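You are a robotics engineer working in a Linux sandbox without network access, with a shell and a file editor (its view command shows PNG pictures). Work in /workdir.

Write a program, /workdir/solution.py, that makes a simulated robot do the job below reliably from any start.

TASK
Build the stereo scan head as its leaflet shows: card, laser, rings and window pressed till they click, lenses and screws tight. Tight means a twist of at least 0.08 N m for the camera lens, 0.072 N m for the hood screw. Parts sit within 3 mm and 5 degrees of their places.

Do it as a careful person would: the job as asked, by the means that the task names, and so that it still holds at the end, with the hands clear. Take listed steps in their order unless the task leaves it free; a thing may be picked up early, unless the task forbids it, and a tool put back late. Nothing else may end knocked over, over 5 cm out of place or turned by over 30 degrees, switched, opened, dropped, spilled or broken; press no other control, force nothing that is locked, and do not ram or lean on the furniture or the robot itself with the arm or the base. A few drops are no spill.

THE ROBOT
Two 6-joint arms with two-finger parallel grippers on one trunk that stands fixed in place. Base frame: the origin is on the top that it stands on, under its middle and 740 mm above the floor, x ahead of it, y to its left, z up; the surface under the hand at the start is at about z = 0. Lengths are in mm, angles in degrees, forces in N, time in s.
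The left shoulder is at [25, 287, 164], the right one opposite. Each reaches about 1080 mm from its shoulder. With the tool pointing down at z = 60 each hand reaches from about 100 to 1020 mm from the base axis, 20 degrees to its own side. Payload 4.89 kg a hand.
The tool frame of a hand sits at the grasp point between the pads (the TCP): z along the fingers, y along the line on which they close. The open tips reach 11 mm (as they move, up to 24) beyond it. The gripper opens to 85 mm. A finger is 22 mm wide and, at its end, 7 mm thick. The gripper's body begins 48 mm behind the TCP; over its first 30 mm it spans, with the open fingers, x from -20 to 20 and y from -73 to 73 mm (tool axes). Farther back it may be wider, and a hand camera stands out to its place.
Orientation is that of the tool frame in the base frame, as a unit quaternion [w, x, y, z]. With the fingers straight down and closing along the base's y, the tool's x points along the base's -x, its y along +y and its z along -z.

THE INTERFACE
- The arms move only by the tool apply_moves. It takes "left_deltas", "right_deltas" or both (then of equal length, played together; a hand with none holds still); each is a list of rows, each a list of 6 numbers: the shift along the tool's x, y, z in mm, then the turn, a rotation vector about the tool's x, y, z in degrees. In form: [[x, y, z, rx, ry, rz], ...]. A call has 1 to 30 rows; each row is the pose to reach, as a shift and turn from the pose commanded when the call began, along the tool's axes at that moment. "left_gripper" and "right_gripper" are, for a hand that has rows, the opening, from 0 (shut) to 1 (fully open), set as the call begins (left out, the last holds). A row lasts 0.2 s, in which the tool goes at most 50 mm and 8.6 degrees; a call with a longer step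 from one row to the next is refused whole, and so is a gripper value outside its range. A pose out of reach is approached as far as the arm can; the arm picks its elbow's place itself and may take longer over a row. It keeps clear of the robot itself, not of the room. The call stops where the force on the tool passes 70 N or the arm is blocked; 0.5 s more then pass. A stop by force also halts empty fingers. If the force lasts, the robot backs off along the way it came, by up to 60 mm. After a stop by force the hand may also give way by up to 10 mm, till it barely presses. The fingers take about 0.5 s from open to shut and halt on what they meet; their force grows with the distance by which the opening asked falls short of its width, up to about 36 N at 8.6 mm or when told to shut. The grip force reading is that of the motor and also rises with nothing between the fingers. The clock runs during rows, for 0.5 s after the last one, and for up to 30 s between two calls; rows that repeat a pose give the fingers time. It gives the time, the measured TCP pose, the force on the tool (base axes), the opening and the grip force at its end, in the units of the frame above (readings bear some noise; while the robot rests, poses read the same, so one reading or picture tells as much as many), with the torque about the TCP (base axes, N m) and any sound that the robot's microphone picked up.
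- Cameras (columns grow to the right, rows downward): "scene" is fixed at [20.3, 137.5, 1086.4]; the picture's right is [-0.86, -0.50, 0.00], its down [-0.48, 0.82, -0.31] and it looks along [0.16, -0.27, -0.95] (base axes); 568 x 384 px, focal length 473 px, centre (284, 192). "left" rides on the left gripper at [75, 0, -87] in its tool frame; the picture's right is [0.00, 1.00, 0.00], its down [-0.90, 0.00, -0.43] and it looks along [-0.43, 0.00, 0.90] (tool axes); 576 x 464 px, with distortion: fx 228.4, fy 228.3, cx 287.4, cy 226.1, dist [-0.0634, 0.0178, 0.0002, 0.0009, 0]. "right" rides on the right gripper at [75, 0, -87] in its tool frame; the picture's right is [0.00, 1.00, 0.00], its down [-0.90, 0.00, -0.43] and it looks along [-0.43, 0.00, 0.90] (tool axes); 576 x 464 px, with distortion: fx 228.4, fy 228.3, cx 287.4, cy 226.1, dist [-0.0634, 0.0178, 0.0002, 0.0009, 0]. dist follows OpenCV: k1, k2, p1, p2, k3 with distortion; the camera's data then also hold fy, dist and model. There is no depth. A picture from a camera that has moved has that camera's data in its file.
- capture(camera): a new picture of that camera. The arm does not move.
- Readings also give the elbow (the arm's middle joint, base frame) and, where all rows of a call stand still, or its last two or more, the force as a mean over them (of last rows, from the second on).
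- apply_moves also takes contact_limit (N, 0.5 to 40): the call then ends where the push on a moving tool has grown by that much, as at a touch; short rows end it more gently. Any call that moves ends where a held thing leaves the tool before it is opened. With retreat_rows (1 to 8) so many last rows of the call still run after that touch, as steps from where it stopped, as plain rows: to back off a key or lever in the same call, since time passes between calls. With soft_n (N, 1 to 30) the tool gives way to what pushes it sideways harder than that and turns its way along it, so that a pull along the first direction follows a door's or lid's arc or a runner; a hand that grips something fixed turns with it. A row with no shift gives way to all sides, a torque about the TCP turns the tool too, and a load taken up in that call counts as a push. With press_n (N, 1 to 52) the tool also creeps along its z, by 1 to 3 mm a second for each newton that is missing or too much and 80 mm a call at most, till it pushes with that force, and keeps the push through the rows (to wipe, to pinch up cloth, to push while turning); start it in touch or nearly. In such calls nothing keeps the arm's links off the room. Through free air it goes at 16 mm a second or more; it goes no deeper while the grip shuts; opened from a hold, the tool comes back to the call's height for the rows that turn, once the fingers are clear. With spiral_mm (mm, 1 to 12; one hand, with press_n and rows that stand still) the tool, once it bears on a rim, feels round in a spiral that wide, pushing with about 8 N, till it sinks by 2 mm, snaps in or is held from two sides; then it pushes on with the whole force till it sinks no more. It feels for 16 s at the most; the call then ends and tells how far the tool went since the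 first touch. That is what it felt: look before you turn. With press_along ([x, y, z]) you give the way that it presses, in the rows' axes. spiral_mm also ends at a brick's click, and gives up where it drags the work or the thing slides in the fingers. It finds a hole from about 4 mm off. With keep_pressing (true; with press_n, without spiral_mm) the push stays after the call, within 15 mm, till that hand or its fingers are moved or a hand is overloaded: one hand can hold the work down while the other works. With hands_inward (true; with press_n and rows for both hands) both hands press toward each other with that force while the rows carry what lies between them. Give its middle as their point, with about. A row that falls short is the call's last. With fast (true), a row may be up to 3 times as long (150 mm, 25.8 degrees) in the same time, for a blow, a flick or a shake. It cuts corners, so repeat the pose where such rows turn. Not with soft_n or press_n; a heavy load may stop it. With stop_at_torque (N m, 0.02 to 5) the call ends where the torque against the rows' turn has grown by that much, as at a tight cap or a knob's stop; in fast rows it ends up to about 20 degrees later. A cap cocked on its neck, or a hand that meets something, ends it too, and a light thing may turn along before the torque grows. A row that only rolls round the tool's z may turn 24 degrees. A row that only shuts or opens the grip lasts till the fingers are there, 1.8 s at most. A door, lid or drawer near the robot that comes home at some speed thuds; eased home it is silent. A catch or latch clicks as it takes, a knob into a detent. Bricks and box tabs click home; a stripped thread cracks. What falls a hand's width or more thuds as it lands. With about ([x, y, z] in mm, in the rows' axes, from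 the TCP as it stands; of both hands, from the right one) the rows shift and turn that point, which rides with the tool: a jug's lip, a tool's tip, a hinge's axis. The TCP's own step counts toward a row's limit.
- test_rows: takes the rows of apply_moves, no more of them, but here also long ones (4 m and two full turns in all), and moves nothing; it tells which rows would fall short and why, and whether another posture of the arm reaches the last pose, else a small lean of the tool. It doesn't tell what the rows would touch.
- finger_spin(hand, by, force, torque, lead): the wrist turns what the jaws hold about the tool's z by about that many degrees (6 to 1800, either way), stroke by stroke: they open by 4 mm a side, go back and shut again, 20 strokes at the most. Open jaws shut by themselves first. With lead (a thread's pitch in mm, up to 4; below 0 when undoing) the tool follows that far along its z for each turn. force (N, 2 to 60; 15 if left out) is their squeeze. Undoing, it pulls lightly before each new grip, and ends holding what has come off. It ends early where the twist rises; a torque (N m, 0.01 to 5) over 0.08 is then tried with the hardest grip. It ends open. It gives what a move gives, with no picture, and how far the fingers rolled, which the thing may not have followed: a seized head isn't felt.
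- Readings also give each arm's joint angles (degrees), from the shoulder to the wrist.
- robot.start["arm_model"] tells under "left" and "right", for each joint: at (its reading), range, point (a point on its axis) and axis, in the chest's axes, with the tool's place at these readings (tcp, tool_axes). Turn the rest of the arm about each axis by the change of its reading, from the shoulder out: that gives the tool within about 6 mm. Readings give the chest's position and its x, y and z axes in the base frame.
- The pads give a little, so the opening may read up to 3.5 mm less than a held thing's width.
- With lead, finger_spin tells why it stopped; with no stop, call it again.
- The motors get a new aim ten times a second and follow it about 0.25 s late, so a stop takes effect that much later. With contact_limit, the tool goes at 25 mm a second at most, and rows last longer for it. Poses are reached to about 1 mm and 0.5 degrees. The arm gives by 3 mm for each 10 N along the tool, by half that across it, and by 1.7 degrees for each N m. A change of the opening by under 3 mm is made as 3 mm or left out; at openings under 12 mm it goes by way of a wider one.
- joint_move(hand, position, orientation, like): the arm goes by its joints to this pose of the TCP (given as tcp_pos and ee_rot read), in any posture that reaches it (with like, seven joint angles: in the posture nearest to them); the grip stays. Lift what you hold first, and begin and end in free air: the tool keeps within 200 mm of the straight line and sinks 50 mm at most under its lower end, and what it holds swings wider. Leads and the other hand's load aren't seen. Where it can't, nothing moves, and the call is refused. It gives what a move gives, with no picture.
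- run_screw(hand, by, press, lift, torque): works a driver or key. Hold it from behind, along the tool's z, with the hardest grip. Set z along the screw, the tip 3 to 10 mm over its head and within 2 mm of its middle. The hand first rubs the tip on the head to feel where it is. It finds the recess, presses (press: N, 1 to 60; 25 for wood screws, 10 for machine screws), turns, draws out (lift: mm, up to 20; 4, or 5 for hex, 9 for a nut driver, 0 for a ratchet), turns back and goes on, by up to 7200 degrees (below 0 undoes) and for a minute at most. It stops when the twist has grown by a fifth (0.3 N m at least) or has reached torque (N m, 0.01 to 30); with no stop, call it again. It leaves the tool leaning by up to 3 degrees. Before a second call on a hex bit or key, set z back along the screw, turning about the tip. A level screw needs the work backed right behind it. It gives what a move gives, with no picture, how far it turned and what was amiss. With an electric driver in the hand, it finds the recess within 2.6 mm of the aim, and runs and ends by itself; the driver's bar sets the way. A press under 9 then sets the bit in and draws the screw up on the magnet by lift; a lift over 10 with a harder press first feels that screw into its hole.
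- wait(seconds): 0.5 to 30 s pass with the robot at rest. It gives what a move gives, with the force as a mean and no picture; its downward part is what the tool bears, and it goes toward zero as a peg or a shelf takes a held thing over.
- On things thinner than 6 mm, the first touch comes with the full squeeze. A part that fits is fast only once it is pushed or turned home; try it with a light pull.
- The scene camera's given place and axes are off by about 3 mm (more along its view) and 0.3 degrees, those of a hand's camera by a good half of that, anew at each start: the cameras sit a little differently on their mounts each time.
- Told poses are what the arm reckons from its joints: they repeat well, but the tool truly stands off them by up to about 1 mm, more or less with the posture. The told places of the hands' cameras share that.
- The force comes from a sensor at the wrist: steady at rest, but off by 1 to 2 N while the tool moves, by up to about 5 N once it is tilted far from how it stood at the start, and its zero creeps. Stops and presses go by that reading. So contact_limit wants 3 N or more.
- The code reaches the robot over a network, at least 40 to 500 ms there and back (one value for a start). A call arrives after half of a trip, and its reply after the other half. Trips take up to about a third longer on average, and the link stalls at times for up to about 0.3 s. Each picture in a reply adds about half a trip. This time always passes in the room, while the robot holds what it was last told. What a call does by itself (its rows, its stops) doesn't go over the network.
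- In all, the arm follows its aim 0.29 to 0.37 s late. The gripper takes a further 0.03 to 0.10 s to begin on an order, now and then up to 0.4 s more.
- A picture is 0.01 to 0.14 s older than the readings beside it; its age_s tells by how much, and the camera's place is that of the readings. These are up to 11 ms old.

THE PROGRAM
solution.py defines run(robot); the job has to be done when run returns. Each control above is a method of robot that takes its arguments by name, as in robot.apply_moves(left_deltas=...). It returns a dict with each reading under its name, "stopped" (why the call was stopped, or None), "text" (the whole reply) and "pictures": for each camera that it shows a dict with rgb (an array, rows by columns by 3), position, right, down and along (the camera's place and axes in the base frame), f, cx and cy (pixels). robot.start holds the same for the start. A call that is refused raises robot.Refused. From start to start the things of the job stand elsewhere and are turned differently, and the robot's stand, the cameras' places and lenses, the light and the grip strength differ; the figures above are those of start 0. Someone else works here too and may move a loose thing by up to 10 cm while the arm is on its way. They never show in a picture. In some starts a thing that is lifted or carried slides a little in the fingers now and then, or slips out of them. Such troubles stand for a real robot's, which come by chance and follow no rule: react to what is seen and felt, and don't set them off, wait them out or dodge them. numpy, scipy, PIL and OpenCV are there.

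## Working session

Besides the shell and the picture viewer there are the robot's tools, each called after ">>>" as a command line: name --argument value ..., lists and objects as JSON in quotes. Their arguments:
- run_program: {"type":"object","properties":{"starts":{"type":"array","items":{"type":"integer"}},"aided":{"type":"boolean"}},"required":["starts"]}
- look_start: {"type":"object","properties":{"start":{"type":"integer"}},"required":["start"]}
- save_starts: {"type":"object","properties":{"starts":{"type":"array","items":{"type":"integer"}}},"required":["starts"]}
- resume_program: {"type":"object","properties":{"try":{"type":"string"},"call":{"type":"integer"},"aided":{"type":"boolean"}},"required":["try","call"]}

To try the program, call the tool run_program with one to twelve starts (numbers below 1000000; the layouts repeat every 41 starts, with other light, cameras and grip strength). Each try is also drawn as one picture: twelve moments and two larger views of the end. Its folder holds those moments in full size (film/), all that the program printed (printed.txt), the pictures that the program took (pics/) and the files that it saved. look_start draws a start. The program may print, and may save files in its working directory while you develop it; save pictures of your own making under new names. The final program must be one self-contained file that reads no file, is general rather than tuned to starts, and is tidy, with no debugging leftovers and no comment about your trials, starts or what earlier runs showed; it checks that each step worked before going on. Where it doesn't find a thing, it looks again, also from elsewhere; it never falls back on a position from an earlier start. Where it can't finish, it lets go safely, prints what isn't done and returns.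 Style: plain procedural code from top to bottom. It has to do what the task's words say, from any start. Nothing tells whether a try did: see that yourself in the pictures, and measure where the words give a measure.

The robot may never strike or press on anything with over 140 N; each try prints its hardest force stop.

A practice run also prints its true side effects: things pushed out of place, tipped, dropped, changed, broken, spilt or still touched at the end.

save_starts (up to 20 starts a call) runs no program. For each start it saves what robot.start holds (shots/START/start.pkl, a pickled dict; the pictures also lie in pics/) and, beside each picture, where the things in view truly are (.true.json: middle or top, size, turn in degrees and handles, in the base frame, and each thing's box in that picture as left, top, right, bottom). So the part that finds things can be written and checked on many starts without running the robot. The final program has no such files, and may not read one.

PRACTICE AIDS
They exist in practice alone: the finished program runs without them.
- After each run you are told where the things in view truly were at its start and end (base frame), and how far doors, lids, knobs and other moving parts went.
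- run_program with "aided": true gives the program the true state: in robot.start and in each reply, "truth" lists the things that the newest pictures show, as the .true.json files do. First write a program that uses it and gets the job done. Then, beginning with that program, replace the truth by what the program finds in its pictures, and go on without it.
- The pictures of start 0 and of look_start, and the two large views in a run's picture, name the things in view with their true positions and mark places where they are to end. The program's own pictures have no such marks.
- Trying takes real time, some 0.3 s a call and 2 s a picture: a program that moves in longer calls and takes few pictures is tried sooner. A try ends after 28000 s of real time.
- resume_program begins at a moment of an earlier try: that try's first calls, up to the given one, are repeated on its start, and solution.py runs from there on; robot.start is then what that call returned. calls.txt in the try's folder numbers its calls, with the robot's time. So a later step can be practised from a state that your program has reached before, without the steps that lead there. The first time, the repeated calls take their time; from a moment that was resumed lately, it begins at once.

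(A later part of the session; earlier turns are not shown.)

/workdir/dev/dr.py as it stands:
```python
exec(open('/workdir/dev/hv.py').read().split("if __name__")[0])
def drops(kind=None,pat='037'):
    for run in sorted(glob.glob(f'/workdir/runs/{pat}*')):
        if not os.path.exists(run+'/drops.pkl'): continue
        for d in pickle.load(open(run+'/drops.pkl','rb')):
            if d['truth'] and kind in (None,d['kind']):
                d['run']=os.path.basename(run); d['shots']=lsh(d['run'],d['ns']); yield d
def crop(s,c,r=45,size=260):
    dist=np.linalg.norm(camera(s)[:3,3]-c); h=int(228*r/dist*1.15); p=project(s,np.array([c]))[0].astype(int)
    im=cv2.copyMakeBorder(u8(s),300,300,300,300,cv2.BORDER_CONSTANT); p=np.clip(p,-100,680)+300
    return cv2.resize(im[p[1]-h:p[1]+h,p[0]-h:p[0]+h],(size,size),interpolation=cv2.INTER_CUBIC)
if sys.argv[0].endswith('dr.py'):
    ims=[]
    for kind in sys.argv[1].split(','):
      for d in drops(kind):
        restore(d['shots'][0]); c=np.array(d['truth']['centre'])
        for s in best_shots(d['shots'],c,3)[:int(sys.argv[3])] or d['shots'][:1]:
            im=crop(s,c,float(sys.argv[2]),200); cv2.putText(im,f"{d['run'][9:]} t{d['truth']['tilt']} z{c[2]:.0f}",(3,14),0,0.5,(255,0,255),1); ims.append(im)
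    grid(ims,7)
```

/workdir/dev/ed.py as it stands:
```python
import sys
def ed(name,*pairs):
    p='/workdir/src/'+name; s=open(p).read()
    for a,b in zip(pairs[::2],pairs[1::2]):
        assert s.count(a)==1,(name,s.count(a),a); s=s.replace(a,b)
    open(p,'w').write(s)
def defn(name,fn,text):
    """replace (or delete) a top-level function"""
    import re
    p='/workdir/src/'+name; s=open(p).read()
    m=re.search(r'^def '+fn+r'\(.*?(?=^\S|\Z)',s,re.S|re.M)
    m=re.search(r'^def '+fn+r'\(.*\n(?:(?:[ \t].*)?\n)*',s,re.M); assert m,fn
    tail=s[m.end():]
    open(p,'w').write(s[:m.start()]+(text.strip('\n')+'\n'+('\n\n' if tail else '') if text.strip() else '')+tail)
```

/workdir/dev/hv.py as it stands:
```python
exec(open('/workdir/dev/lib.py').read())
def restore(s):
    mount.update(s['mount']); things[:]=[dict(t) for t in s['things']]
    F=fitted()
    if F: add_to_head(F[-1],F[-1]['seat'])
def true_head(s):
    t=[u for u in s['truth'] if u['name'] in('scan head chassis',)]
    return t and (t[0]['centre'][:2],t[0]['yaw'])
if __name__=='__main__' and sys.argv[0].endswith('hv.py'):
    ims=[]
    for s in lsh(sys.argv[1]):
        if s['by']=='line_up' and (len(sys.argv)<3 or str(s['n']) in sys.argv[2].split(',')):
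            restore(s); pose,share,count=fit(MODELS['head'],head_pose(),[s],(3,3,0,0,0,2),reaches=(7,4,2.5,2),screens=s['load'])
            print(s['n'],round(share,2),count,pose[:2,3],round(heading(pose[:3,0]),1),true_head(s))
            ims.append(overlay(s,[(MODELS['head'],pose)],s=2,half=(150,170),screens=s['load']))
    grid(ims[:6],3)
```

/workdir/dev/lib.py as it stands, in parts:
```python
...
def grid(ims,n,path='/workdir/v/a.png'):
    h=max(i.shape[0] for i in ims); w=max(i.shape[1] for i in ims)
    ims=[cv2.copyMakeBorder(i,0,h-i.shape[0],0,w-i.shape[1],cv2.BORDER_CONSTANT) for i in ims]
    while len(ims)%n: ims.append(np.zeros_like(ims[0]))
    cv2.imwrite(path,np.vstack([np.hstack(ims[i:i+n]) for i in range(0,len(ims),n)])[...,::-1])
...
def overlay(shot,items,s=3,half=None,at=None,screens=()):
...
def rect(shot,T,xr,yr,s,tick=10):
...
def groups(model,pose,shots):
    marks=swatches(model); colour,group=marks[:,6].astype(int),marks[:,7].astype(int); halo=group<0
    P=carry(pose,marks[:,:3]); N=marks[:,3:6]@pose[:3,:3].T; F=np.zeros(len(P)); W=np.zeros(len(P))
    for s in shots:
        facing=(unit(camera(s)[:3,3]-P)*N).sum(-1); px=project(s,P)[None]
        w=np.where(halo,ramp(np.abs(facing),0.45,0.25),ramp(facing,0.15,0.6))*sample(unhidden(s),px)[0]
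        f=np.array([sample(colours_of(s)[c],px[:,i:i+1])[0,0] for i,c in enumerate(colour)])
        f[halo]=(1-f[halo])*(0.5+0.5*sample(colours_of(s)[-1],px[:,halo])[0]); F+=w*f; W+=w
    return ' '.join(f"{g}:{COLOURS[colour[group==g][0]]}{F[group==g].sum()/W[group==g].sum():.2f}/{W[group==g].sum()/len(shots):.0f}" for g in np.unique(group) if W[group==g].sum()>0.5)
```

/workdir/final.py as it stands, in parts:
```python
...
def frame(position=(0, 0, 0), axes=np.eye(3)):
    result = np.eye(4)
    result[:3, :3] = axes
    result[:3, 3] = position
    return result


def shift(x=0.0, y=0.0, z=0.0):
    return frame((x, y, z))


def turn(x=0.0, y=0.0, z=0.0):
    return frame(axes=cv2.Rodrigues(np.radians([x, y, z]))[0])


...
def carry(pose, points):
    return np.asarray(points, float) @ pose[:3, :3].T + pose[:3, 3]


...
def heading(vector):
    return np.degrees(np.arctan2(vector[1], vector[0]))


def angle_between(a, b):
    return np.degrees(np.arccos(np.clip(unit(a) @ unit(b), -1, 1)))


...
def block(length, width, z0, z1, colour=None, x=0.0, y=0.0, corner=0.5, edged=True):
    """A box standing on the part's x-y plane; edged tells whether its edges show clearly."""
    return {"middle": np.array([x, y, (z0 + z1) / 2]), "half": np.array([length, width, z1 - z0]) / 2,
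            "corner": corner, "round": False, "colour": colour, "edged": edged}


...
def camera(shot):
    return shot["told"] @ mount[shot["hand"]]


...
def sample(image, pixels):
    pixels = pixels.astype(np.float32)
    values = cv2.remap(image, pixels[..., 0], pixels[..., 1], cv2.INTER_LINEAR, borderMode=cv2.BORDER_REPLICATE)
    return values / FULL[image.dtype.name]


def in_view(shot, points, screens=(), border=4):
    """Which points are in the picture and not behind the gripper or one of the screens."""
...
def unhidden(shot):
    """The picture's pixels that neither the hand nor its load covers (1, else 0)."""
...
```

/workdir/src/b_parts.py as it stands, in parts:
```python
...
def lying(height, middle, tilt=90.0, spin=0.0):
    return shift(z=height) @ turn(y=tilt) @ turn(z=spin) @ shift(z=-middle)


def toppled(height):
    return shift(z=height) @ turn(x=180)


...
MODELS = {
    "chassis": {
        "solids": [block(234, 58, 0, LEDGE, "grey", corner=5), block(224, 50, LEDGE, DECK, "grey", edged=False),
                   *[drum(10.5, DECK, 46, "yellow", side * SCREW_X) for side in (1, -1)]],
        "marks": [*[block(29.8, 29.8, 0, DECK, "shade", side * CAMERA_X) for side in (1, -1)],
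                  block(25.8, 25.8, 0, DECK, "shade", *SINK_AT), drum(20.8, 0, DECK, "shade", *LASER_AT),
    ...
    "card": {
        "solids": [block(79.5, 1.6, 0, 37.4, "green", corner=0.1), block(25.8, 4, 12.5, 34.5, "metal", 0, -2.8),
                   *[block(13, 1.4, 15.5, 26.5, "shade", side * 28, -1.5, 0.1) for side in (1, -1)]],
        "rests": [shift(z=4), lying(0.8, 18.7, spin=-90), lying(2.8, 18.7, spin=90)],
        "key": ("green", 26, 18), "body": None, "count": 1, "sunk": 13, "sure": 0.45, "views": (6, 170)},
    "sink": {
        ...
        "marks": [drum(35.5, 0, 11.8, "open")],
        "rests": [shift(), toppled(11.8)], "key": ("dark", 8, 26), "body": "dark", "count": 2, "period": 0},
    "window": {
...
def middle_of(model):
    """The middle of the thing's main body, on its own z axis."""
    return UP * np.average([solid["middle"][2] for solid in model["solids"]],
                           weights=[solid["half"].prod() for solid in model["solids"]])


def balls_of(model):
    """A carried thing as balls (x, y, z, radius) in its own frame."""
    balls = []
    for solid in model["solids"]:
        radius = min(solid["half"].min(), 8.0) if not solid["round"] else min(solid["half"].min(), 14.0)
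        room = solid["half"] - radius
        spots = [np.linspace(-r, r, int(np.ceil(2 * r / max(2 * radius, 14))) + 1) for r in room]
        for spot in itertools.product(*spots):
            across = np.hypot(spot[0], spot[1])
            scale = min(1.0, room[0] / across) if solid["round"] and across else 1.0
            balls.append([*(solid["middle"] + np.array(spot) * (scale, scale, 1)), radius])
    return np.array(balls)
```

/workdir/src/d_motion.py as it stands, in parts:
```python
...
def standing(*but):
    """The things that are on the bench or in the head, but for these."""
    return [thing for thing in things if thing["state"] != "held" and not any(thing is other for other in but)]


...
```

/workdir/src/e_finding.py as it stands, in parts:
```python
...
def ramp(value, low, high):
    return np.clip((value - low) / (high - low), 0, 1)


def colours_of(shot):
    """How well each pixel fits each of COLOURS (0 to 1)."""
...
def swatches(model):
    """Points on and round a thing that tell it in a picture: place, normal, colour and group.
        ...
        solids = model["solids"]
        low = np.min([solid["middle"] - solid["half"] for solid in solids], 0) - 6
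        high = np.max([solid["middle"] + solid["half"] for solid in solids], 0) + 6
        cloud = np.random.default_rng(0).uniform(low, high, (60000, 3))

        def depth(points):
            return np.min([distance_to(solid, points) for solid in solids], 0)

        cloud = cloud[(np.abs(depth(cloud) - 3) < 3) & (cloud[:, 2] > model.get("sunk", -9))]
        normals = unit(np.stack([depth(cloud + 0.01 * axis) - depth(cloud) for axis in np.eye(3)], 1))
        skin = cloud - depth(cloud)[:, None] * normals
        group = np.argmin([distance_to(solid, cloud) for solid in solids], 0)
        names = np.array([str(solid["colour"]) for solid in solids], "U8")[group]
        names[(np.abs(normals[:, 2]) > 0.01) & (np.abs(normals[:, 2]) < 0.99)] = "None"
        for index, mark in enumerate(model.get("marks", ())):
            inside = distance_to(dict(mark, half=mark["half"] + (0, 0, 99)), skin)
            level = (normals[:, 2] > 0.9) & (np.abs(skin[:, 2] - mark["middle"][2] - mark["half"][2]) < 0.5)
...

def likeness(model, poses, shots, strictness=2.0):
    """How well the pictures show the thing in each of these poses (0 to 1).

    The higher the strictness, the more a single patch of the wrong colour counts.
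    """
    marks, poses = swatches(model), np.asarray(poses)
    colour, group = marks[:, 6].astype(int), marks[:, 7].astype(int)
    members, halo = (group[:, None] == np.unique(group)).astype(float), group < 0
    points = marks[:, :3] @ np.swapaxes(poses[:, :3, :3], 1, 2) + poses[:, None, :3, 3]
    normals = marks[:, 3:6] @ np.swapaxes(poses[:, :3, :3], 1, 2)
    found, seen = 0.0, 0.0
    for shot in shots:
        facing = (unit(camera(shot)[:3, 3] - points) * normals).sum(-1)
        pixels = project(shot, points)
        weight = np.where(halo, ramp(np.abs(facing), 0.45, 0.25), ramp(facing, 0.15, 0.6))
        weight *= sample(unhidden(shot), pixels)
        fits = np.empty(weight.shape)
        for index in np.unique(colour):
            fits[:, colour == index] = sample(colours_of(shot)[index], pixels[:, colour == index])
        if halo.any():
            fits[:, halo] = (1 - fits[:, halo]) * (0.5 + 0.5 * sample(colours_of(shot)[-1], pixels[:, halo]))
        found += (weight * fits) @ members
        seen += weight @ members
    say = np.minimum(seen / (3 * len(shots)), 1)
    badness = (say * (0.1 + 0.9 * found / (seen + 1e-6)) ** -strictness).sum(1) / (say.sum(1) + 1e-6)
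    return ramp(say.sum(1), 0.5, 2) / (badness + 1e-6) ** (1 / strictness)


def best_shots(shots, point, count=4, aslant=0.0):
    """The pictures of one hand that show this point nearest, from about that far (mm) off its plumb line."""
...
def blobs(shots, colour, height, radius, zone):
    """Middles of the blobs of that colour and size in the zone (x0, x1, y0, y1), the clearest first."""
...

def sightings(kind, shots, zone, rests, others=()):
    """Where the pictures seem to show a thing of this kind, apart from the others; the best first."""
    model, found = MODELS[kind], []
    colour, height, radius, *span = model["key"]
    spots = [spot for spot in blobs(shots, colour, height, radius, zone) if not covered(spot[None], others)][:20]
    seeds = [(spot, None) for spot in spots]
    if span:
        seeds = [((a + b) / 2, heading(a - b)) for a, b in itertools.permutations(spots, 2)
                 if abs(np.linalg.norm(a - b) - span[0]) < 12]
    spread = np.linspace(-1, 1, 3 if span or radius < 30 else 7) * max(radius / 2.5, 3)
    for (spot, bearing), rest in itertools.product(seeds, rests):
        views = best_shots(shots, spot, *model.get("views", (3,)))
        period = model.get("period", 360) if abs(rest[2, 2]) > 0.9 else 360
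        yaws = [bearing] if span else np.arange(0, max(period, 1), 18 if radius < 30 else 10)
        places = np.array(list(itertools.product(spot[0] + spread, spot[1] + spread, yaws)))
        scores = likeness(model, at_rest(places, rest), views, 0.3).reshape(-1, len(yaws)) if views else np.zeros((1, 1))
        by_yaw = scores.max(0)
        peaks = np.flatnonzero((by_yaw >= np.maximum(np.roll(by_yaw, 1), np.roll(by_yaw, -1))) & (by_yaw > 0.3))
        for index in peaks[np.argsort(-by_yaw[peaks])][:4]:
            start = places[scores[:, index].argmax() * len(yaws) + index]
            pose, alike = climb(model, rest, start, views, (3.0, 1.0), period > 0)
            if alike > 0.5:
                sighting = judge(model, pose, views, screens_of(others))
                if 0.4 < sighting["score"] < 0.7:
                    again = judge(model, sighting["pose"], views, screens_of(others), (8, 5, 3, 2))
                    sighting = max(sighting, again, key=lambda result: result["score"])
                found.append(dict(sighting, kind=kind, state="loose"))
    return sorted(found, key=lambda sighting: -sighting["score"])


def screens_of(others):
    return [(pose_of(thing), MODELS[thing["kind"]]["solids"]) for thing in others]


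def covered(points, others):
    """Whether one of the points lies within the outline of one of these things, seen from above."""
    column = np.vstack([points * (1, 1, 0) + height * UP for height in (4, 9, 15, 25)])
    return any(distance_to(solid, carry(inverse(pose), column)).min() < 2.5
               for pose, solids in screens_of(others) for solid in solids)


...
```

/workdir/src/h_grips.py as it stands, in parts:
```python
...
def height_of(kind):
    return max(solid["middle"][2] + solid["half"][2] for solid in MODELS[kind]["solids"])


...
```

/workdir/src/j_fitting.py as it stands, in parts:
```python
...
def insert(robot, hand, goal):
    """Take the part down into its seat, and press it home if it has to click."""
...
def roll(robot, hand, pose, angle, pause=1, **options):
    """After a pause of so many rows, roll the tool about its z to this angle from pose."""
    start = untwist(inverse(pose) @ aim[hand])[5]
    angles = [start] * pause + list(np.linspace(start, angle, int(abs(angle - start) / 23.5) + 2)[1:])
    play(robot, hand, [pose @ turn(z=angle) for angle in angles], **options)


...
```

View /workdir/v/a.png

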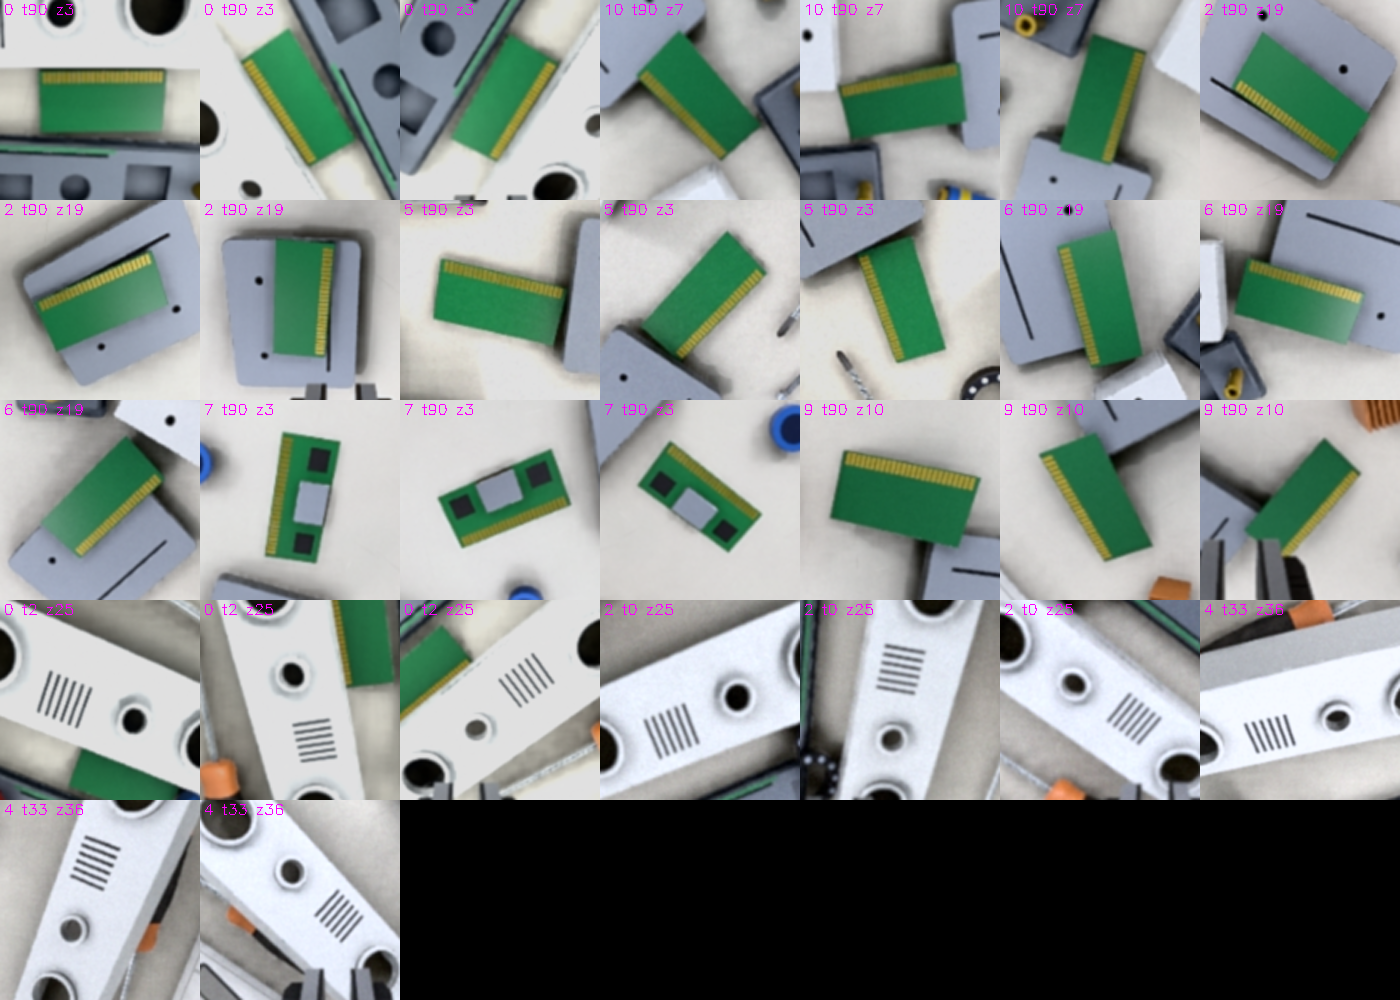

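```bash
cd /workdir; cp -r src /tmp/src_before_drops; cat > /tmp/e1.py <<'E'
import sys; sys.path.insert(0,'/workdir/dev')
from ed import *
ed('b_parts.py',
'''block(25.8, 4, 12.5, 34.5, "metal", 0, -2.8),
''','''block(25.8, 4, 12.5, 34.5, "metal", 0, -2.8),
                   block(75, 1.8, 1.2, 7.2, "yellow", corner=0.1, edged=False),
''',
'''lying(0.8, 18.7, spin=-90), lying(2.8, 18.7, spin=90)],''','''lying(4.8, 18.7, spin=-90), lying(0.8, 18.7, spin=90)],''',
'''"key": ("green", 26, 18), "body": None, "count": 1, "sunk": 13,''','''"key": ("green", 5, 20), "body": None, "count": 1,''',
'''"rests": [shift(), toppled(11.8)], "key"''','''"rests": [shift(), toppled(11.8), lying(26, 5.9)], "key"''',
'''def balls_of(model):''','''def settled(kind, pose):
    """Of the poses in which such a thing can lie on the bare bench, the nearest to this one."""
    model = MODELS[kind]
    rests = [rest @ turn(z=spin) for rest in model["rests"] for spin in range(0, 360, model.get("period", 360) or 5)]
    rest = max(rests, key=lambda rest: rest[2, :3] @ pose[2, :3])
    swing = pose[:3, :3] @ rest[:3, :3].T
    level = turn(z=heading((swing[0, 0] + swing[1, 1], swing[1, 0] - swing[0, 1]))) @ rest
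    return shift(*(carry(pose, middle_of(model)) - carry(level, middle_of(model)))[:2]) @ level


def balls_of(model):''')
ed('e_finding.py',
'''        cloud = cloud[(np.abs(depth(cloud) - 3) < 3) & (cloud[:, 2] > model.get("sunk", -9))]''','''        cloud = cloud[np.abs(depth(cloud) - 3) < 3]''',
'''def likeness(model, poses, shots, strictness=2.0):''','''def likeness(model, poses, shots, strictness=2.0, screens=()):''',
'''        weight *= sample(unhidden(shot), pixels)
        fits''','''        weight *= sample(unhidden(shot), pixels)
        if screens:
            weight *= halo | in_view(shot, points.reshape(-1, 3), screens).reshape(weight.shape)
        fits''')
defn('e_finding.py','judge','''
def judge(model, pose, shots, screens=(), reaches=(6, 4, 2.5, 2), tipping=0):
    """Refine a thing's pose by its edges, and score how well it fits (0 to 1). With tipping it may rise and tilt."""
    centre = carry(pose, middle_of(model))
    turning = model.get("period") != 0 or abs(pose[2, 2]) < 0.99
    slack = (3, 3, 3 * tipping, 6 * tipping, 6 * tipping, 6 * turning)
    refined, share, _ = fit(model, pose, shots, slack, shift(*centre), reaches, screens)
    alike = likeness(model, [refined], shots, screens=screens)[0]
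    weight = model.get("by edges", 0.5)
    return {"pose": refined, "alike": alike, "share": share, "score": alike ** (1 - weight) * share ** weight}
''')
ed('e_finding.py','''def screens_of(others):''','''def shaken(model, poses, reach, swing):
    """Each pose shifted (mm) and turned (degrees) at random by about so much, and kept above the bench."""
    middle, balls, result = middle_of(model), balls_of(model), poses.copy()
    turns = Rotation.from_rotvec(chance.normal(size=(len(poses), 3)) * swing, degrees=True)
    result[:, :3, :3] = poses[:, :3, :3] @ turns.as_matrix()
    result[:, :3, 3] += (poses - result)[:, :3, :3] @ middle + chance.normal(size=(len(poses), 3)) * reach
    result[:, 2, 3] = np.maximum(result[:, 2, 3], (balls[:, 3] - result[:, 2, :3] @ balls[:, :3].T).max(1))
    return result


def tumble(model, spot, bearing, shots):
    """The few poses about a spot, in any attitude, in which a thing is most like its pictures."""
    middle, way = middle_of(model), np.mean([camera(shot)[:3, 3] for shot in shots], 0) - spot
    start = shift(*spot) @ turn(z=bearing or 0) @ shift(*-middle)
    poses = np.tile(start, (2000, 1, 1))
    poses[:, :3, 3] += np.outer(chance.uniform(-25, 25, len(poses)) / way[2], way)
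    poses = shaken(model, poses, 4, 180 if bearing is None else (25, 7, 3))
    lever = np.abs(swatches(model)[:, :3] - middle).max(0)
    levers = np.hypot(np.roll(lever, 1), np.roll(lever, 2))
    leaders = []
    for pose in poses[np.argsort(-likeness(model, poses, shots, 0.3))[:200]]:
        if len(leaders) < 8 and all(angle_between(pose[:3, 2], other[:3, 2]) > 25 or np.abs(pose - other)[:3, 3].max() > 10
                                    or model.get("period") != 0 and angle_between(pose[:3, 0], other[:3, 0]) > 25 for other in leaders):
            leaders.append(pose)
    for reach in (4, 3, 3, 2, 2, 1.5, 1, 1):
        broods = shaken(model, np.repeat(leaders, 40, 0), reach * np.array([0.7, 0.7, 1.2]), np.degrees(reach / levers))
        broods[::40] = leaders
        scores = likeness(model, broods, shots, 0.3).reshape(-1, 40)
        leaders = broods[scores.argmax(1) + 40 * np.arange(len(scores))]
    return leaders[scores.max(1) > max(0.5, 0.85 * scores.max())]


def strays(kind, shots, zone, others):
    """Sightings of a thing that may be leaning on the others or lying on top of them; the best first."""
    model, found = MODELS[kind], []
    alike = [other for other in others if MODELS[other["kind"]]["key"][0] == model["key"][0]]
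    for rise in (8, 40):
        for spot, bearing in seeds(model, shots, zone, alike, rise)[:6]:
            views = best_shots(shots, spot)
            for pose in tumble(model, spot, bearing, views) if len(views) > 1 else ():
                sighting = judge(model, pose, views, screens_of(others), tipping=1)
                found.append(dict(sighting, kind=kind, state="loose"))
    return sorted(found, key=lambda sighting: -sighting["score"])


def screens_of(others):''',
'''def sightings(kind, shots, zone, rests, others=()):''','''def seeds(model, shots, zone, others, rise=0):
    """Spots, apart from the others, where the thing's key colour shows, and its heading if that is plain."""
    colour, height, radius, *span = model["key"]
    spots = [spot for spot in blobs(shots, colour, height + rise, radius, zone) if not covered(spot[None], others)][:20]
    if not span:
        return [(spot, None) for spot in spots]
    return [((a + b) / 2, heading(a - b)) for a, b in itertools.permutations(spots, 2)
            if abs(np.linalg.norm(a - b) - span[0]) < 12]


def sightings(kind, shots, zone, rests, others=()):''',
'''    colour, height, radius, *span = model["key"]
    spots = [spot for spot in blobs(shots, colour, height, radius, zone) if not covered(spot[None], others)][:20]
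    seeds = [(spot, None) for spot in spots]
    if span:
        seeds = [((a + b) / 2, heading(a - b)) for a, b in itertools.permutations(spots, 2)
                 if abs(np.linalg.norm(a - b) - span[0]) < 12]
''','''    _, _, radius, *span = model["key"]
''',
'''in itertools.product(seeds, rests):''','''in itertools.product(seeds(model, shots, zone, others), rests):''')
E
python3 /tmp/e1.py
cat > dev/ts.py <<'E'
import sys; args=sys.argv[1:]; sys.argv=['x']
exec(open('/workdir/dev/dr.py').read())
def ctr(kind,pose): return carry(pose,(0,-2*(kind=='card'),height_of(kind)/2))
def desc(kind,s,t):
    if not s: return '-'
    s=s[0]; e=ctr(kind,s['pose'])-t['centre']
    return f"{s['score']:.2f}(a{s['alike']:.2f}) e{np.round(e).astype(int)} t{angle_between(s['pose'][:3,2],UP):.0f}"
ims=[]
for kind in args[0].split(','):
  for d in drops(kind):
    restore(d['shots'][0]); t=d['truth']; p=d['point']; zone=(p[0]-240,p[0]+240,p[1]-240,p[1]+240)
    t0=time.time(); a=sightings(kind,d['shots'],zone,MODELS[kind]['rests'],standing()); t1=time.time(); b=strays(kind,d['shots'],zone,standing()); t2=time.time()
    print(d['run'][9:],kind,'t',t['tilt'],'z',t['centre'][2],'|',desc(kind,a,t),'|',desc(kind,b,t),f'{t1-t0:.1f} {t2-t1:.1f}')
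    if b:
        c=np.array(t['centre']); s=(best_shots(d['shots'],c,1) or d['shots'])[0]
        ims.append(overlay(s,[(MODELS[kind],b[0]['pose'])],s=2 if kind!='hood' else 1,half=(50,50) if kind!='hood' else (130,130),at=c))
grid(ims,7)
E
python3 dev/ts.py card,hood,sink
```

```text
0 card t 90 z 3.0 | 0.81(a0.97) e[ 1  0 -4] t90 | 0.84(a0.97) e[1 0 0] t89 0.4 1.2
10 card t 90 z 7.0 | 0.65(a0.73) e[ 1 -1 -8] t90 | 0.79(a0.81) e[ 0 -1  0] t89 0.4 1.6
2 card t 90 z 19.0 | - | 0.74(a0.67) e[0 0 0] t90 0.1 1.3
5 card t 90 z 3.0 | 0.68(a0.78) e[ 0  2 -4] t90 | 0.84(a0.91) e[-1  1  1] t89 0.3 0.9
6 card t 90 z 19.0 | - | 0.81(a0.87) e[0 1 2] t89 0.1 1.5
7 card t 90 z 3.0 | 0.61(a0.54) e[ 0 -1 -4] t90 | 0.41(a0.53) e[-6 16 32] t92 0.8 2.5
9 card t 90 z 10.0 | 0.46(a0.44) e[  4  -1 -11] t90 | 0.58(a0.48) e[1 0 1] t93 0.3 0.9
0 hood t 2 z 25.0 | 0.77(a1.00) e[2 0 0] t0 | 0.84(a0.96) e[1 0 1] t3 2.4 4.7
2 hood t 0 z 25.0 | 0.90(a1.00) e[-1  0  0] t0 | 0.90(a0.99) e[-1  0  0] t1 1.3 6.8
4 hood t 33 z 36.0 | 0.51(a0.98) e[ -9   1 -11] t0 | 0.95(a1.00) e[ 1 -1  1] t34 1.9 5.8
0 sink t 90 z 13.0 | 0.82(a0.83) e[1 0 0] t90 | 0.73(a0.79) e[3 2 4] t8 1.1 1.8
10 sink t 0 z 17.0 | 0.78(a0.83) e[0 0 0] t0 | 0.73(a0.84) e[1 1 4] t4 1.2 2.7
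13 sink t 90 z 13.0 | 0.82(a0.81) e[ 0 -1  0] t90 | 0.86(a0.95) e[4 2 7] t87 0.7 3.9
2 sink t 90 z 13.0 | 0.77(a0.89) e[0 0 0] t90 | 0.78(a0.89) e[ 0 -2  3] t76 1.8 4.0
4 sink t 0 z 31.0 | - | 0.56(a0.70) e[-80 257 -13] t132 0.1 3.4
5 sink t 0 z 17.0 | 0.84(a0.85) e[0 1 0] t0 | 0.71(a0.85) e[283  32   3] t58 1.1 2.5
7 sink t 0 z 17.0 | 0.85(a0.89) e[ 0 -1  0] t0 | 0.69(a0.91) e[ 2 -2  5] t83 1.1 2.2
9 sink t 90 z 13.0 | 0.68(a0.64) e[0 0 0] t90 | 0.67(a0.81) e[ 3 -2  4] t86 1.5 2.3
```

```bash
cd /workdir; python3 - <<'E'
import sys; sys.path.insert(0,'/workdir/dev')
from ed import *
ed('b_parts.py','lying(4.8, 18.7, spin=-90), lying(0.8, 18.7, spin=90)],','lying(0.8, 18.7, spin=-90), lying(4.8, 18.7, spin=90)],')
E
cat > /tmp/t.py <<'E'
import sys; sys.argv=['x']
exec(open('/workdir/dev/dr.py').read())
ims=[]
for kind,run in (('sink','4'),('card','7'),('card','9')):
  for d in drops(kind):
    if d['run'][9:]!=run: continue
    restore(d['shots'][0]); t=d['truth']; p=d['point']; zone=(p[0]-240,p[0]+240,p[1]-240,p[1]+240); m=MODELS[kind]
    print([x['kind'] for x in things],t)
    for rise in (8,40): print([s.round() for s,_ in seeds(m,d['shots'],zone,[o for o in standing() if o['kind']=='driver'],rise)])
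    b=strays(kind,d['shots'],zone,standing()); c=np.array(t['centre'])
    b=[s for s in b if np.linalg.norm(carry(s['pose'],middle_of(m))-c)<25]
    for s in b[:4]:
        print(round(s['score'],2),round(s['share'],2),carry(s['pose'],middle_of(m)),s['pose'][:3,2],groups(m,s['pose'],d['shots']))
        ims.append(overlay(d['shots'][0],[(m,s['pose'])],s=3,half=(50,50),at=c))
    if kind=='card':
        s=sightings(kind,d['shots'],zone,m['rests'],standing())[0]; print(s['score'],groups(m,s['pose'],d['shots']))
        ims.append(rect(d['shots'][0],s['pose']@turn(x=90),(-45,45),(-5,45),4))
grid(ims,4)
E
python3 /tmp/t.py
```

```text
['chassis', 'hood', 'holder', 'driver', 'card', 'module', 'module', 'laser', 'window', 'ring', 'ring', 'lens', 'lens', 'screw', 'screw'] {'name': 'copper heat sink', 'centre': [252.0, -44.0, 31.0], 'size': [25.0, 25.0, 34.0], 'yaw': -26.0, 'tilt': 0, 'foot_top_z': [14.0, 48.0]}
[array([253., -45.,  22.]), array([183., 203.,  22.]), array([137., 111.,  22.]), array([155., 199.,  22.])]
[array([253., -43.,  54.]), array([399.,   3.,  54.]), array([393., -69.,  54.]), array([195., 171.,  54.]), array([149.,  93.,  54.])]
0.44 0.28 [255.68 -48.53  31.02] [-0.91  0.41 -0.01] -6:copper0.50/17 -5:copper0.80/2 -3:copper0.75/22 -1:copper0.50/1 0:copper0.82/21
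0.44 0.28 [247.62 -47.6   41.58] [0.42 0.89 0.17] -6:copper0.81/13 -5:copper0.50/2 -4:copper0.95/0 -3:copper0.45/18 -2:copper1.00/5 -1:copper0.78/1 0:copper0.71/21
0.43 0.28 [253.17 -50.56  18.42] [-0.89  0.41 -0.23] -6:copper0.50/20 -5:copper0.83/2 -3:copper0.75/17 -2:copper0.50/0 -1:copper0.36/1 0:copper0.75/22
0.43 0.27 [255.37 -50.82  38.09] [-0.93  0.35  0.05] -6:copper0.50/15 -5:copper0.72/2 -3:copper0.88/22 -2:copper0.50/0 -1:copper0.36/1 0:copper0.84/21
['chassis', 'hood', 'holder', 'driver', 'module', 'module', 'laser', 'window', 'ring', 'ring', 'lens', 'lens', 'sink', 'screw', 'screw'] {'name': 'circuit card', 'centre': [314.0, -206.0, 3.0], 'size': [80.0, 6.0, 37.0], 'yaw': -69.0, 'tilt': 90, 'foot_top_z': [0.0, 6.0]}
[array([ 306., -186.,   13.]), array([ 322., -230.,   13.])]
[array([ 306., -194.,   45.]), array([ 320., -228.,   45.])]Traceback (most recent call last):
  File "/tmp/t.py", line 13, in <module>
    print(round(s['score'],2),round(s['share'],2),carry(s['pose'],middle_of(m)),s['pose'][:3,2],groups(m,s['pose'],d['shots']))
                                                                                                ~~~~~~^^^^^^^^^^^^^^^^^^^^^^^^
  File "<string>", line 53, in groups
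  File "/workdir/src/c_vision.py", line 54, in sample
    values = cv2.remap(image, pixels[..., 0], pixels[..., 1], cv2.INTER_LINEAR, borderMode=cv2.BORDER_REPLICATE)
cv2.error: OpenCV(4.12.0) /io/opencv/modules/imgproc/src/imgwarp.cpp:1703: error: (-215:Assertion failed) !_map1.empty() in function 'remap'
```

View /workdir/v/a.png

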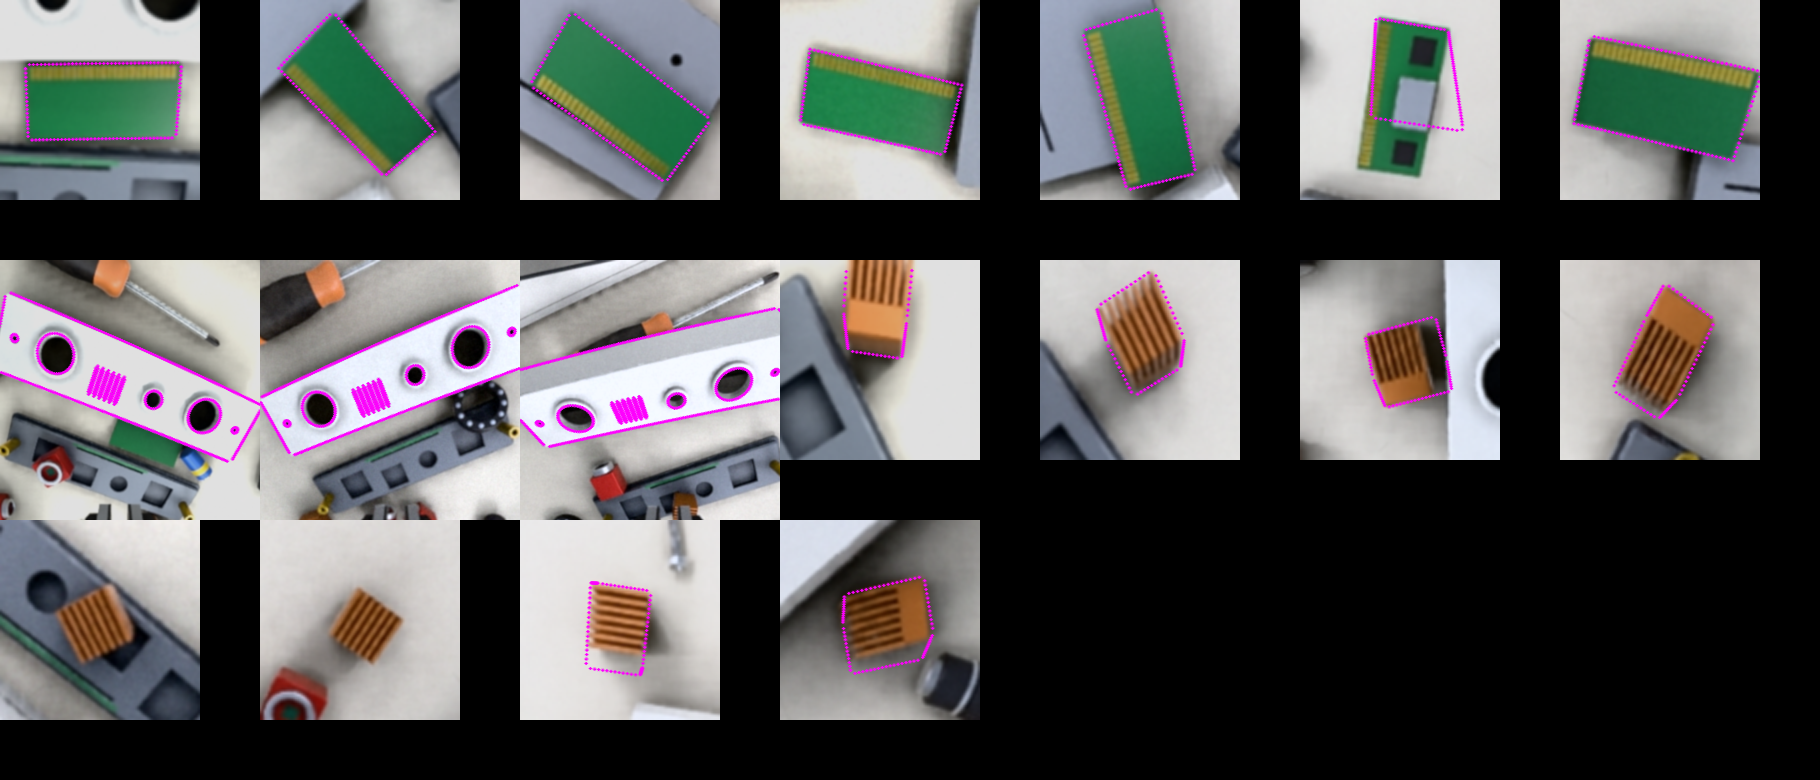

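```bash
cd /workdir; cat > /tmp/e1.py <<'E'
import sys; sys.path.insert(0,'/workdir/dev')
from ed import *
ed('b_parts.py','"key": ("green", 5, 20), "body": None,','"key": ("green", 5, 28), "body": "green",')
ed('e_finding.py',
'''def likeness(model, poses, shots, strictness=2.0, screens=()):''','''def likeness(model, poses, shots, strictness=2.0, screens=(), amid=False):''',
'''wrong colour counts.
''','''wrong colour counts. Amid other things, no bench
    need show round it.
''',
'''(0.5 + 0.5 * sample(colours_of(shot)[-1], pixels[:, halo]))''','''(0.5 + 0.5 * np.maximum(sample(colours_of(shot)[-1], pixels[:, halo]), amid))''',
'''shots, screens=screens)[0]''','''shots, screens=screens, amid=tipping > 0)[0]''')
defn('e_finding.py','shaken','''
def shaken(model, poses, reach, swing):
    """Each pose shifted (mm) and turned (degrees) at random by about so much, and kept above the bench."""
    middle, balls, result = middle_of(model), balls_of(model), poses.copy()
    turns = Rotation.from_rotvec(chance.normal(size=(len(poses), 3)) * swing, degrees=True)
    result[:, :3, :3] = poses[:, :3, :3] @ turns.as_matrix()
    result[:, :3, 3] += (poses - result)[:, :3, :3] @ middle + chance.normal(size=(len(poses), 3)) * reach
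    result[:, 2, 3] = np.maximum(result[:, 2, 3], (balls[:, 3] - result[:, 2, :3] @ balls[:, :3].T).max(1))
    return result
''')
defn('e_finding.py','tumble','''
def tumble(model, start, shots, swing):
    """The few poses near start, turned by about swing (about its axes), in which a thing is most like its pictures."""
    middle = middle_of(model)
    way = np.mean([camera(shot)[:3, 3] for shot in shots], 0) - carry(start, middle)
    poses = np.tile(start, (1500 if np.min(swing) else 400, 1, 1))
    poses[:, :3, 3] += np.outer(chance.uniform(-25, 25, len(poses)) / way[2], way)
    poses, leaders = shaken(model, poses, model["key"][2] / 4, swing), []
    axes = [2] if model.get("period") == 0 else [0, 2]
    for pose in poses[np.argsort(-likeness(model, poses, shots, 0.3, amid=True))[:150]]:
        if all((pose * other)[:3, axes].sum(0).min() < 0.9 or np.abs(pose - other)[:3, 3].max() > 10 for other in leaders):
            leaders.append(pose)
    leaders, lever = leaders[:8 if np.min(swing) else 3], np.abs(swatches(model)[:, :3] - middle).max(0)
    pace = np.degrees(1 / np.hypot(np.roll(lever, 1), np.roll(lever, 2))) * (np.array(swing) > 0)
    for reach in (4, 3, 3, 2, 2, 1.5, 1, 1):
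        broods = shaken(model, np.repeat(leaders, 40, 0), reach * np.array([0.7, 0.7, 1.2]), reach * pace)
        broods[::40] = leaders
        scores = likeness(model, broods, shots, 0.3, amid=True).reshape(-1, 40)
        leaders = broods[scores.argmax(1) + 40 * np.arange(len(scores))]
    return leaders[scores.max(1) > max(0.55, 0.85 * scores.max())]
''')
defn('e_finding.py','strays','''
def strays(kind, shots, zone, others):
    """Sightings of a thing that may be leaning on the others or lying on top of them."""
    model, found = MODELS[kind], []
    alike = [other for other in others if MODELS[other["kind"]]["key"][0] == model["key"][0]]
    for spot, bearing in [seed for rise in (8, 40) for seed in seeds(model, shots, zone, alike, rise)[:5]]:
        views = best_shots(shots, spot)
        attitudes = [(rest, 180 * (np.abs(rest[2, :3]) > 0.9)) for rest in model["rests"] if bearing is None]
        for rest, swing in [*attitudes, (turn(z=bearing or 0), 180 if bearing is None else (25, 7, 3))] * (len(views) > 1):
            for pose in tumble(model, frame(spot, rest[:3, :3]) @ shift(*-middle_of(model)), views, swing):
                sighting = judge(model, pose, views, screens_of(others), tipping=1)
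                sighting["score"] *= 1 - 0.08 * ramp(angle_between(settled(kind, sighting["pose"])[2, :3], sighting["pose"][2, :3]), 4, 10)
                found.append(dict(sighting, kind=kind, state="loose"))
    return sorted(found, key=lambda sighting: -sighting["score"])
''')
E
python3 /tmp/e1.py; sed -i 's/f\[halo\]=(1-f\[halo\])\*(0.5+0.5\*sample(colours_of(s)\[-1\],px\[:,halo\])\[0\]);/f[halo]=(1-f[halo])*(0.5+0.5*sample(colours_of(s)[-1],px)[0][halo]);/' dev/lib.py; python3 dev/ts.py card,sink,module,laser
```

```text
0 card t 90 z 3.0 | 0.80(a0.86) e[1 0 0] t90 | 0.81(a0.91) e[0 0 1] t89 1.3 4.2
10 card t 90 z 7.0 | 0.64(a0.69) e[ 1 -2 -4] t90 | 0.76(a0.87) e[ 0 -1  0] t88 1.0 5.7
2 card t 90 z 19.0 | - | 0.84(a0.86) e[0 1 1] t86 0.1 7.1
5 card t 90 z 3.0 | 0.74(a0.71) e[-1  1  0] t90 | 0.82(a0.87) e[-1  1  1] t90 0.9 4.5
6 card t 90 z 19.0 | - | 0.81(a0.88) e[0 1 2] t89 0.1 5.9
7 card t 90 z 3.0 | 0.72(a0.84) e[ 0 -1  0] t90 | 0.73(a0.85) e[ 0 -1 -2] t93 1.3 4.3
9 card t 90 z 10.0 | 0.54(a0.60) e[ 2 -1 -7] t90 | 0.59(a0.57) e[1 0 0] t89 1.1 4.5
0 sink t 90 z 13.0 | 0.82(a0.83) e[1 0 0] t90 | 0.86(a0.91) e[ 1 -1 -2] t92 1.1 4.5
10 sink t 0 z 17.0 | 0.78(a0.83) e[0 0 0] t0 | 0.79(a0.85) e[0 1 4] t1 1.4 7.2
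13 sink t 90 z 13.0 | 0.82(a0.81) e[ 0 -1  0] t90 | 0.87(a0.95) e[ 0 -1  4] t90 0.8 10.6
2 sink t 90 z 13.0 | 0.77(a0.89) e[0 0 0] t90 | 0.83(a0.92) e[0 0 1] t92 2.0 8.2
4 sink t 0 z 31.0 | - | 0.86(a0.85) e[ 1 -2  3] t179 0.1 7.7
5 sink t 0 z 17.0 | 0.84(a0.85) e[0 1 0] t0 | 0.87(a0.91) e[0 1 3] t2 1.0 5.1
7 sink t 0 z 17.0 | 0.85(a0.89) e[ 0 -1  0] t0 | 0.86(a0.89) e[ 0 -1  2] t2 0.9 4.2
9 sink t 90 z 13.0 | 0.68(a0.64) e[0 0 0] t90 | 0.83(a0.86) e[ 0  1 -1] t92 1.2 4.1
0 module t 0 z 32.0 | - | 0.82(a0.80) e[-1 -1  2] t1 0.1 3.9
0 module t 0 z 32.0 | 0.61(a0.74) e[-88  56 -18] t90 | 0.77(a0.71) e[-1 -1  2] t0 0.5 5.6
10 module t 0 z 18.0 | 0.72(a0.79) e[ 0 -1  0] t0 | 0.77(a0.89) e[ 0 -1  2] t2 0.7 4.5
2 module t 90 z 15.0 | 0.70(a0.82) e[-1 -1 -1] t90 | 0.74(a0.84) e[-6 -4 -3] t170 0.6 2.7
2 module t 90 z 15.0 | 0.64(a0.78) e[-2 -1 -1] t90 | 0.77(a0.80) e[-4  1 -3] t179 1.0 5.4
4 module t 90 z 15.0 | 0.59(a0.50) e[-4 -1  3] t180 | 0.93(a0.92) e[ 0 -1  4] t90 0.5 3.8
4 module t 90 z 15.0 | 0.69(a0.78) e[-132   67   -1] t90 | 0.83(a0.88) e[ 0 -1  6] t86 1.2 5.4
5 module t 0 z 18.0 | 0.78(a0.77) e[-1  1  0] t0 | 0.85(a0.87) e[-1  1  1] t2 0.5 2.8
6 module t 0 z 18.0 | - | 0.78(a0.85) e[194 118   0] t89 0.1 1.9
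7 module t 0 z 18.0 | 0.74(a0.68) e[-1 -1  0] t180 | 0.84(a0.87) e[-1 -1  1] t0 0.5 4.8
9 module t 0 z 18.0 | 0.83(a0.85) e[ 0 -1  0] t0 | 0.87(a0.89) e[ 0 -1 -1] t1 0.7 4.2
0 laser t 83 z 12.0 | 0.67(a0.75) e[-1 -3 -2] t90 | 0.72(a0.91) e[-2  0  1] t75 0.8 6.3
10 laser t 139 z 20.0 | 0.32(a0.39) e[  0  -7 -10] t90 | 0.66(a0.72) e[ 0 -1 -1] t139 0.3 2.8
2 laser t 90 z 10.0 | 0.81(a0.87) e[-2 -1  0] t90 | - 0.2 0.0
6 laser t 90 z 10.0 | 0.90(a0.90) e[0 0 0] t90 | 0.89(a0.92) e[0 1 0] t95 0.6 5.4
```

```bash
cd /workdir; python3 dev/ts.py ring,window,lens,screw; python3 dev/dr.py module,lens 30 2
```

```text
0 ring t 90 z 26.0 | 0.90(a0.85) e[1 0 0] t90 | 0.95(a0.95) e[1 0 0] t90 0.7 5.4
0 ring t 180 z 6.0 | 0.48(a0.42) e[ 1 -1  0] t0 | 0.64(a0.79) e[ 5 -1  7] t176 1.1 6.6
10 ring t 0 z 6.0 | 0.79(a0.72) e[-1 -1  0] t180 | 0.85(a0.85) e[ 0 -1  1] t177 1.0 4.8
10 ring t 22 z 15.0 | 0.93(a0.87) e[-180   78   -9] t180 | 0.52(a0.82) e[ 1  0 12] t128 0.7 6.5
13 ring t 0 z 6.0 | 0.54(a0.62) e[182 -78  20] t90 | 0.58(a1.00) e[-269  -75   27] t1 1.2 5.0
2 ring t 0 z 6.0 | 0.45(a0.78) e[254 146   0] t180 | 0.93(a0.87) e[ 1 -1  3] t179 0.5 5.8
2 ring t 0 z 6.0 | 0.86(a0.82) e[-1  0  0] t180 | 0.87(a0.86) e[ 0 -1  3] t178 1.2 6.4
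4 ring t 0 z 6.0 | 0.67(a0.68) e[1 0 0] t0 | 0.72(a0.79) e[1 0 0] t2 2.0 6.9
4 ring t 0 z 6.0 | 0.78(a0.85) e[1 0 0] t0 | 0.93(a0.90) e[1 0 0] t179 1.0 4.1
5 ring t 0 z 6.0 | 0.86(a0.95) e[0 1 0] t0 | 0.94(a0.90) e[-28 203   4] t178 1.0 5.8
6 ring t 180 z 6.0 | 0.95(a0.92) e[0 1 0] t180 | 0.96(a0.95) e[0 0 1] t178 0.6 6.9
6 ring t 132 z 23.0 | 0.93(a0.87) e[-336  101  -17] t180 | 0.98(a0.97) e[-335  100  -16] t178 1.2 6.6
7 ring t 0 z 6.0 | 0.76(a0.79) e[ 143 -143   20] t90 | 0.60(a0.81) e[ -10 -142   17] t95 0.9 5.2
7 ring t 2 z 7.0 | 0.72(a0.73) e[ 0  0 -1] t180 | 0.82(a0.89) e[-2  2  3] t176 0.6 4.3
9 ring t 0 z 6.0 | 0.90(a0.81) e[1 0 0] t180 | 0.95(a0.92) e[1 0 1] t176 1.2 7.2
9 ring t 0 z 6.0 | 0.93(a0.91) e[ 1 -1  0] t180 | 0.95(a0.93) e[ 0 -1  2] t178 0.9 4.4
0 window t 0 z 8.0 | 0.96(a0.97) e[1 0 0] t180 | 0.99(a0.98) e[1 0 1] t179 0.8 6.3
10 window t 90 z 14.0 | 0.76(a0.84) e[ 1  1 -1] t90 | 0.33(a0.56) e[-161  210   25] t93 0.6 3.4
13 window t 180 z 8.0 | 0.80(a0.80) e[ 1 -1  0] t180 | 0.92(a0.99) e[ 1 -1  2] t172 1.3 7.3
2 window t 0 z 8.0 | 0.90(a0.90) e[-1  0  0] t0 | 0.92(a0.95) e[-1  0  0] t1 0.3 2.5
4 window t 0 z 8.0 | 0.83(a0.81) e[ 1 -1  0] t0 | 0.91(a0.96) e[ 0 -2 -1] t2 0.8 4.1
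5 window t 90 z 14.0 | 0.74(a0.86) e[-1  1 -1] t90 | 0.87(a0.98) e[-1  0  3] t89 0.8 5.5
6 window t 90 z 13.0 | 0.88(a0.90) e[1 1 0] t90 | 0.92(a0.99) e[0 1 2] t91 0.7 3.4
7 window t 161 z 11.0 | - | 0.92(a0.98) e[-1 -1  2] t176 0.1 3.3
9 window t 90 z 14.0 | 0.86(a0.91) e[ 1  0 -1] t90 | 0.87(a0.95) e[ 1  0 -1] t90 0.5 4.7
5 lens t 87 z 13.0 | 0.75(a0.63) e[0 1 0] t87 | 0.92(a0.94) e[  64 -198   25] t4 2.5 10.9
7 lens t 87 z 62.0 | 0.32(a0.59) e[ 147 -177  -49] t87 | 0.77(a0.81) e[0 0 1] t87 1.7 7.9
9 lens t 180 z 21.0 | 0.87(a0.76) e[0 0 0] t180 | 0.89(a0.79) e[  11 -129   17] t0 2.5 7.8
13 screw t 83 z 3.0 | 0.87(a0.92) e[ 1 -1  0] t84 | 0.69(a0.80) e[214 -37  18] t89 2.3 5.1
5 screw t 84 z 3.0 | 0.86(a0.88) e[0 0 0] t84 | 0.60(a0.76) e[-98 158  16] t58 3.5 3.0
7 screw t 84 z 3.0 | 0.86(a0.89) e[0 0 0] t84 | 0.62(a0.83) e[64 43 10] t87 4.4 8.0
9 screw t 84 z 3.0 | 0.88(a0.94) e[0 0 0] t84 | 0.81(a0.68) e[52 18 25] t0 2.9 4.1
9 screw t 106 z 14.0 | 0.92(a0.94) e[-47  33 -11] t84 | 0.59(a0.88) e[ 92 -21   2] t136 3.8 7.5
```

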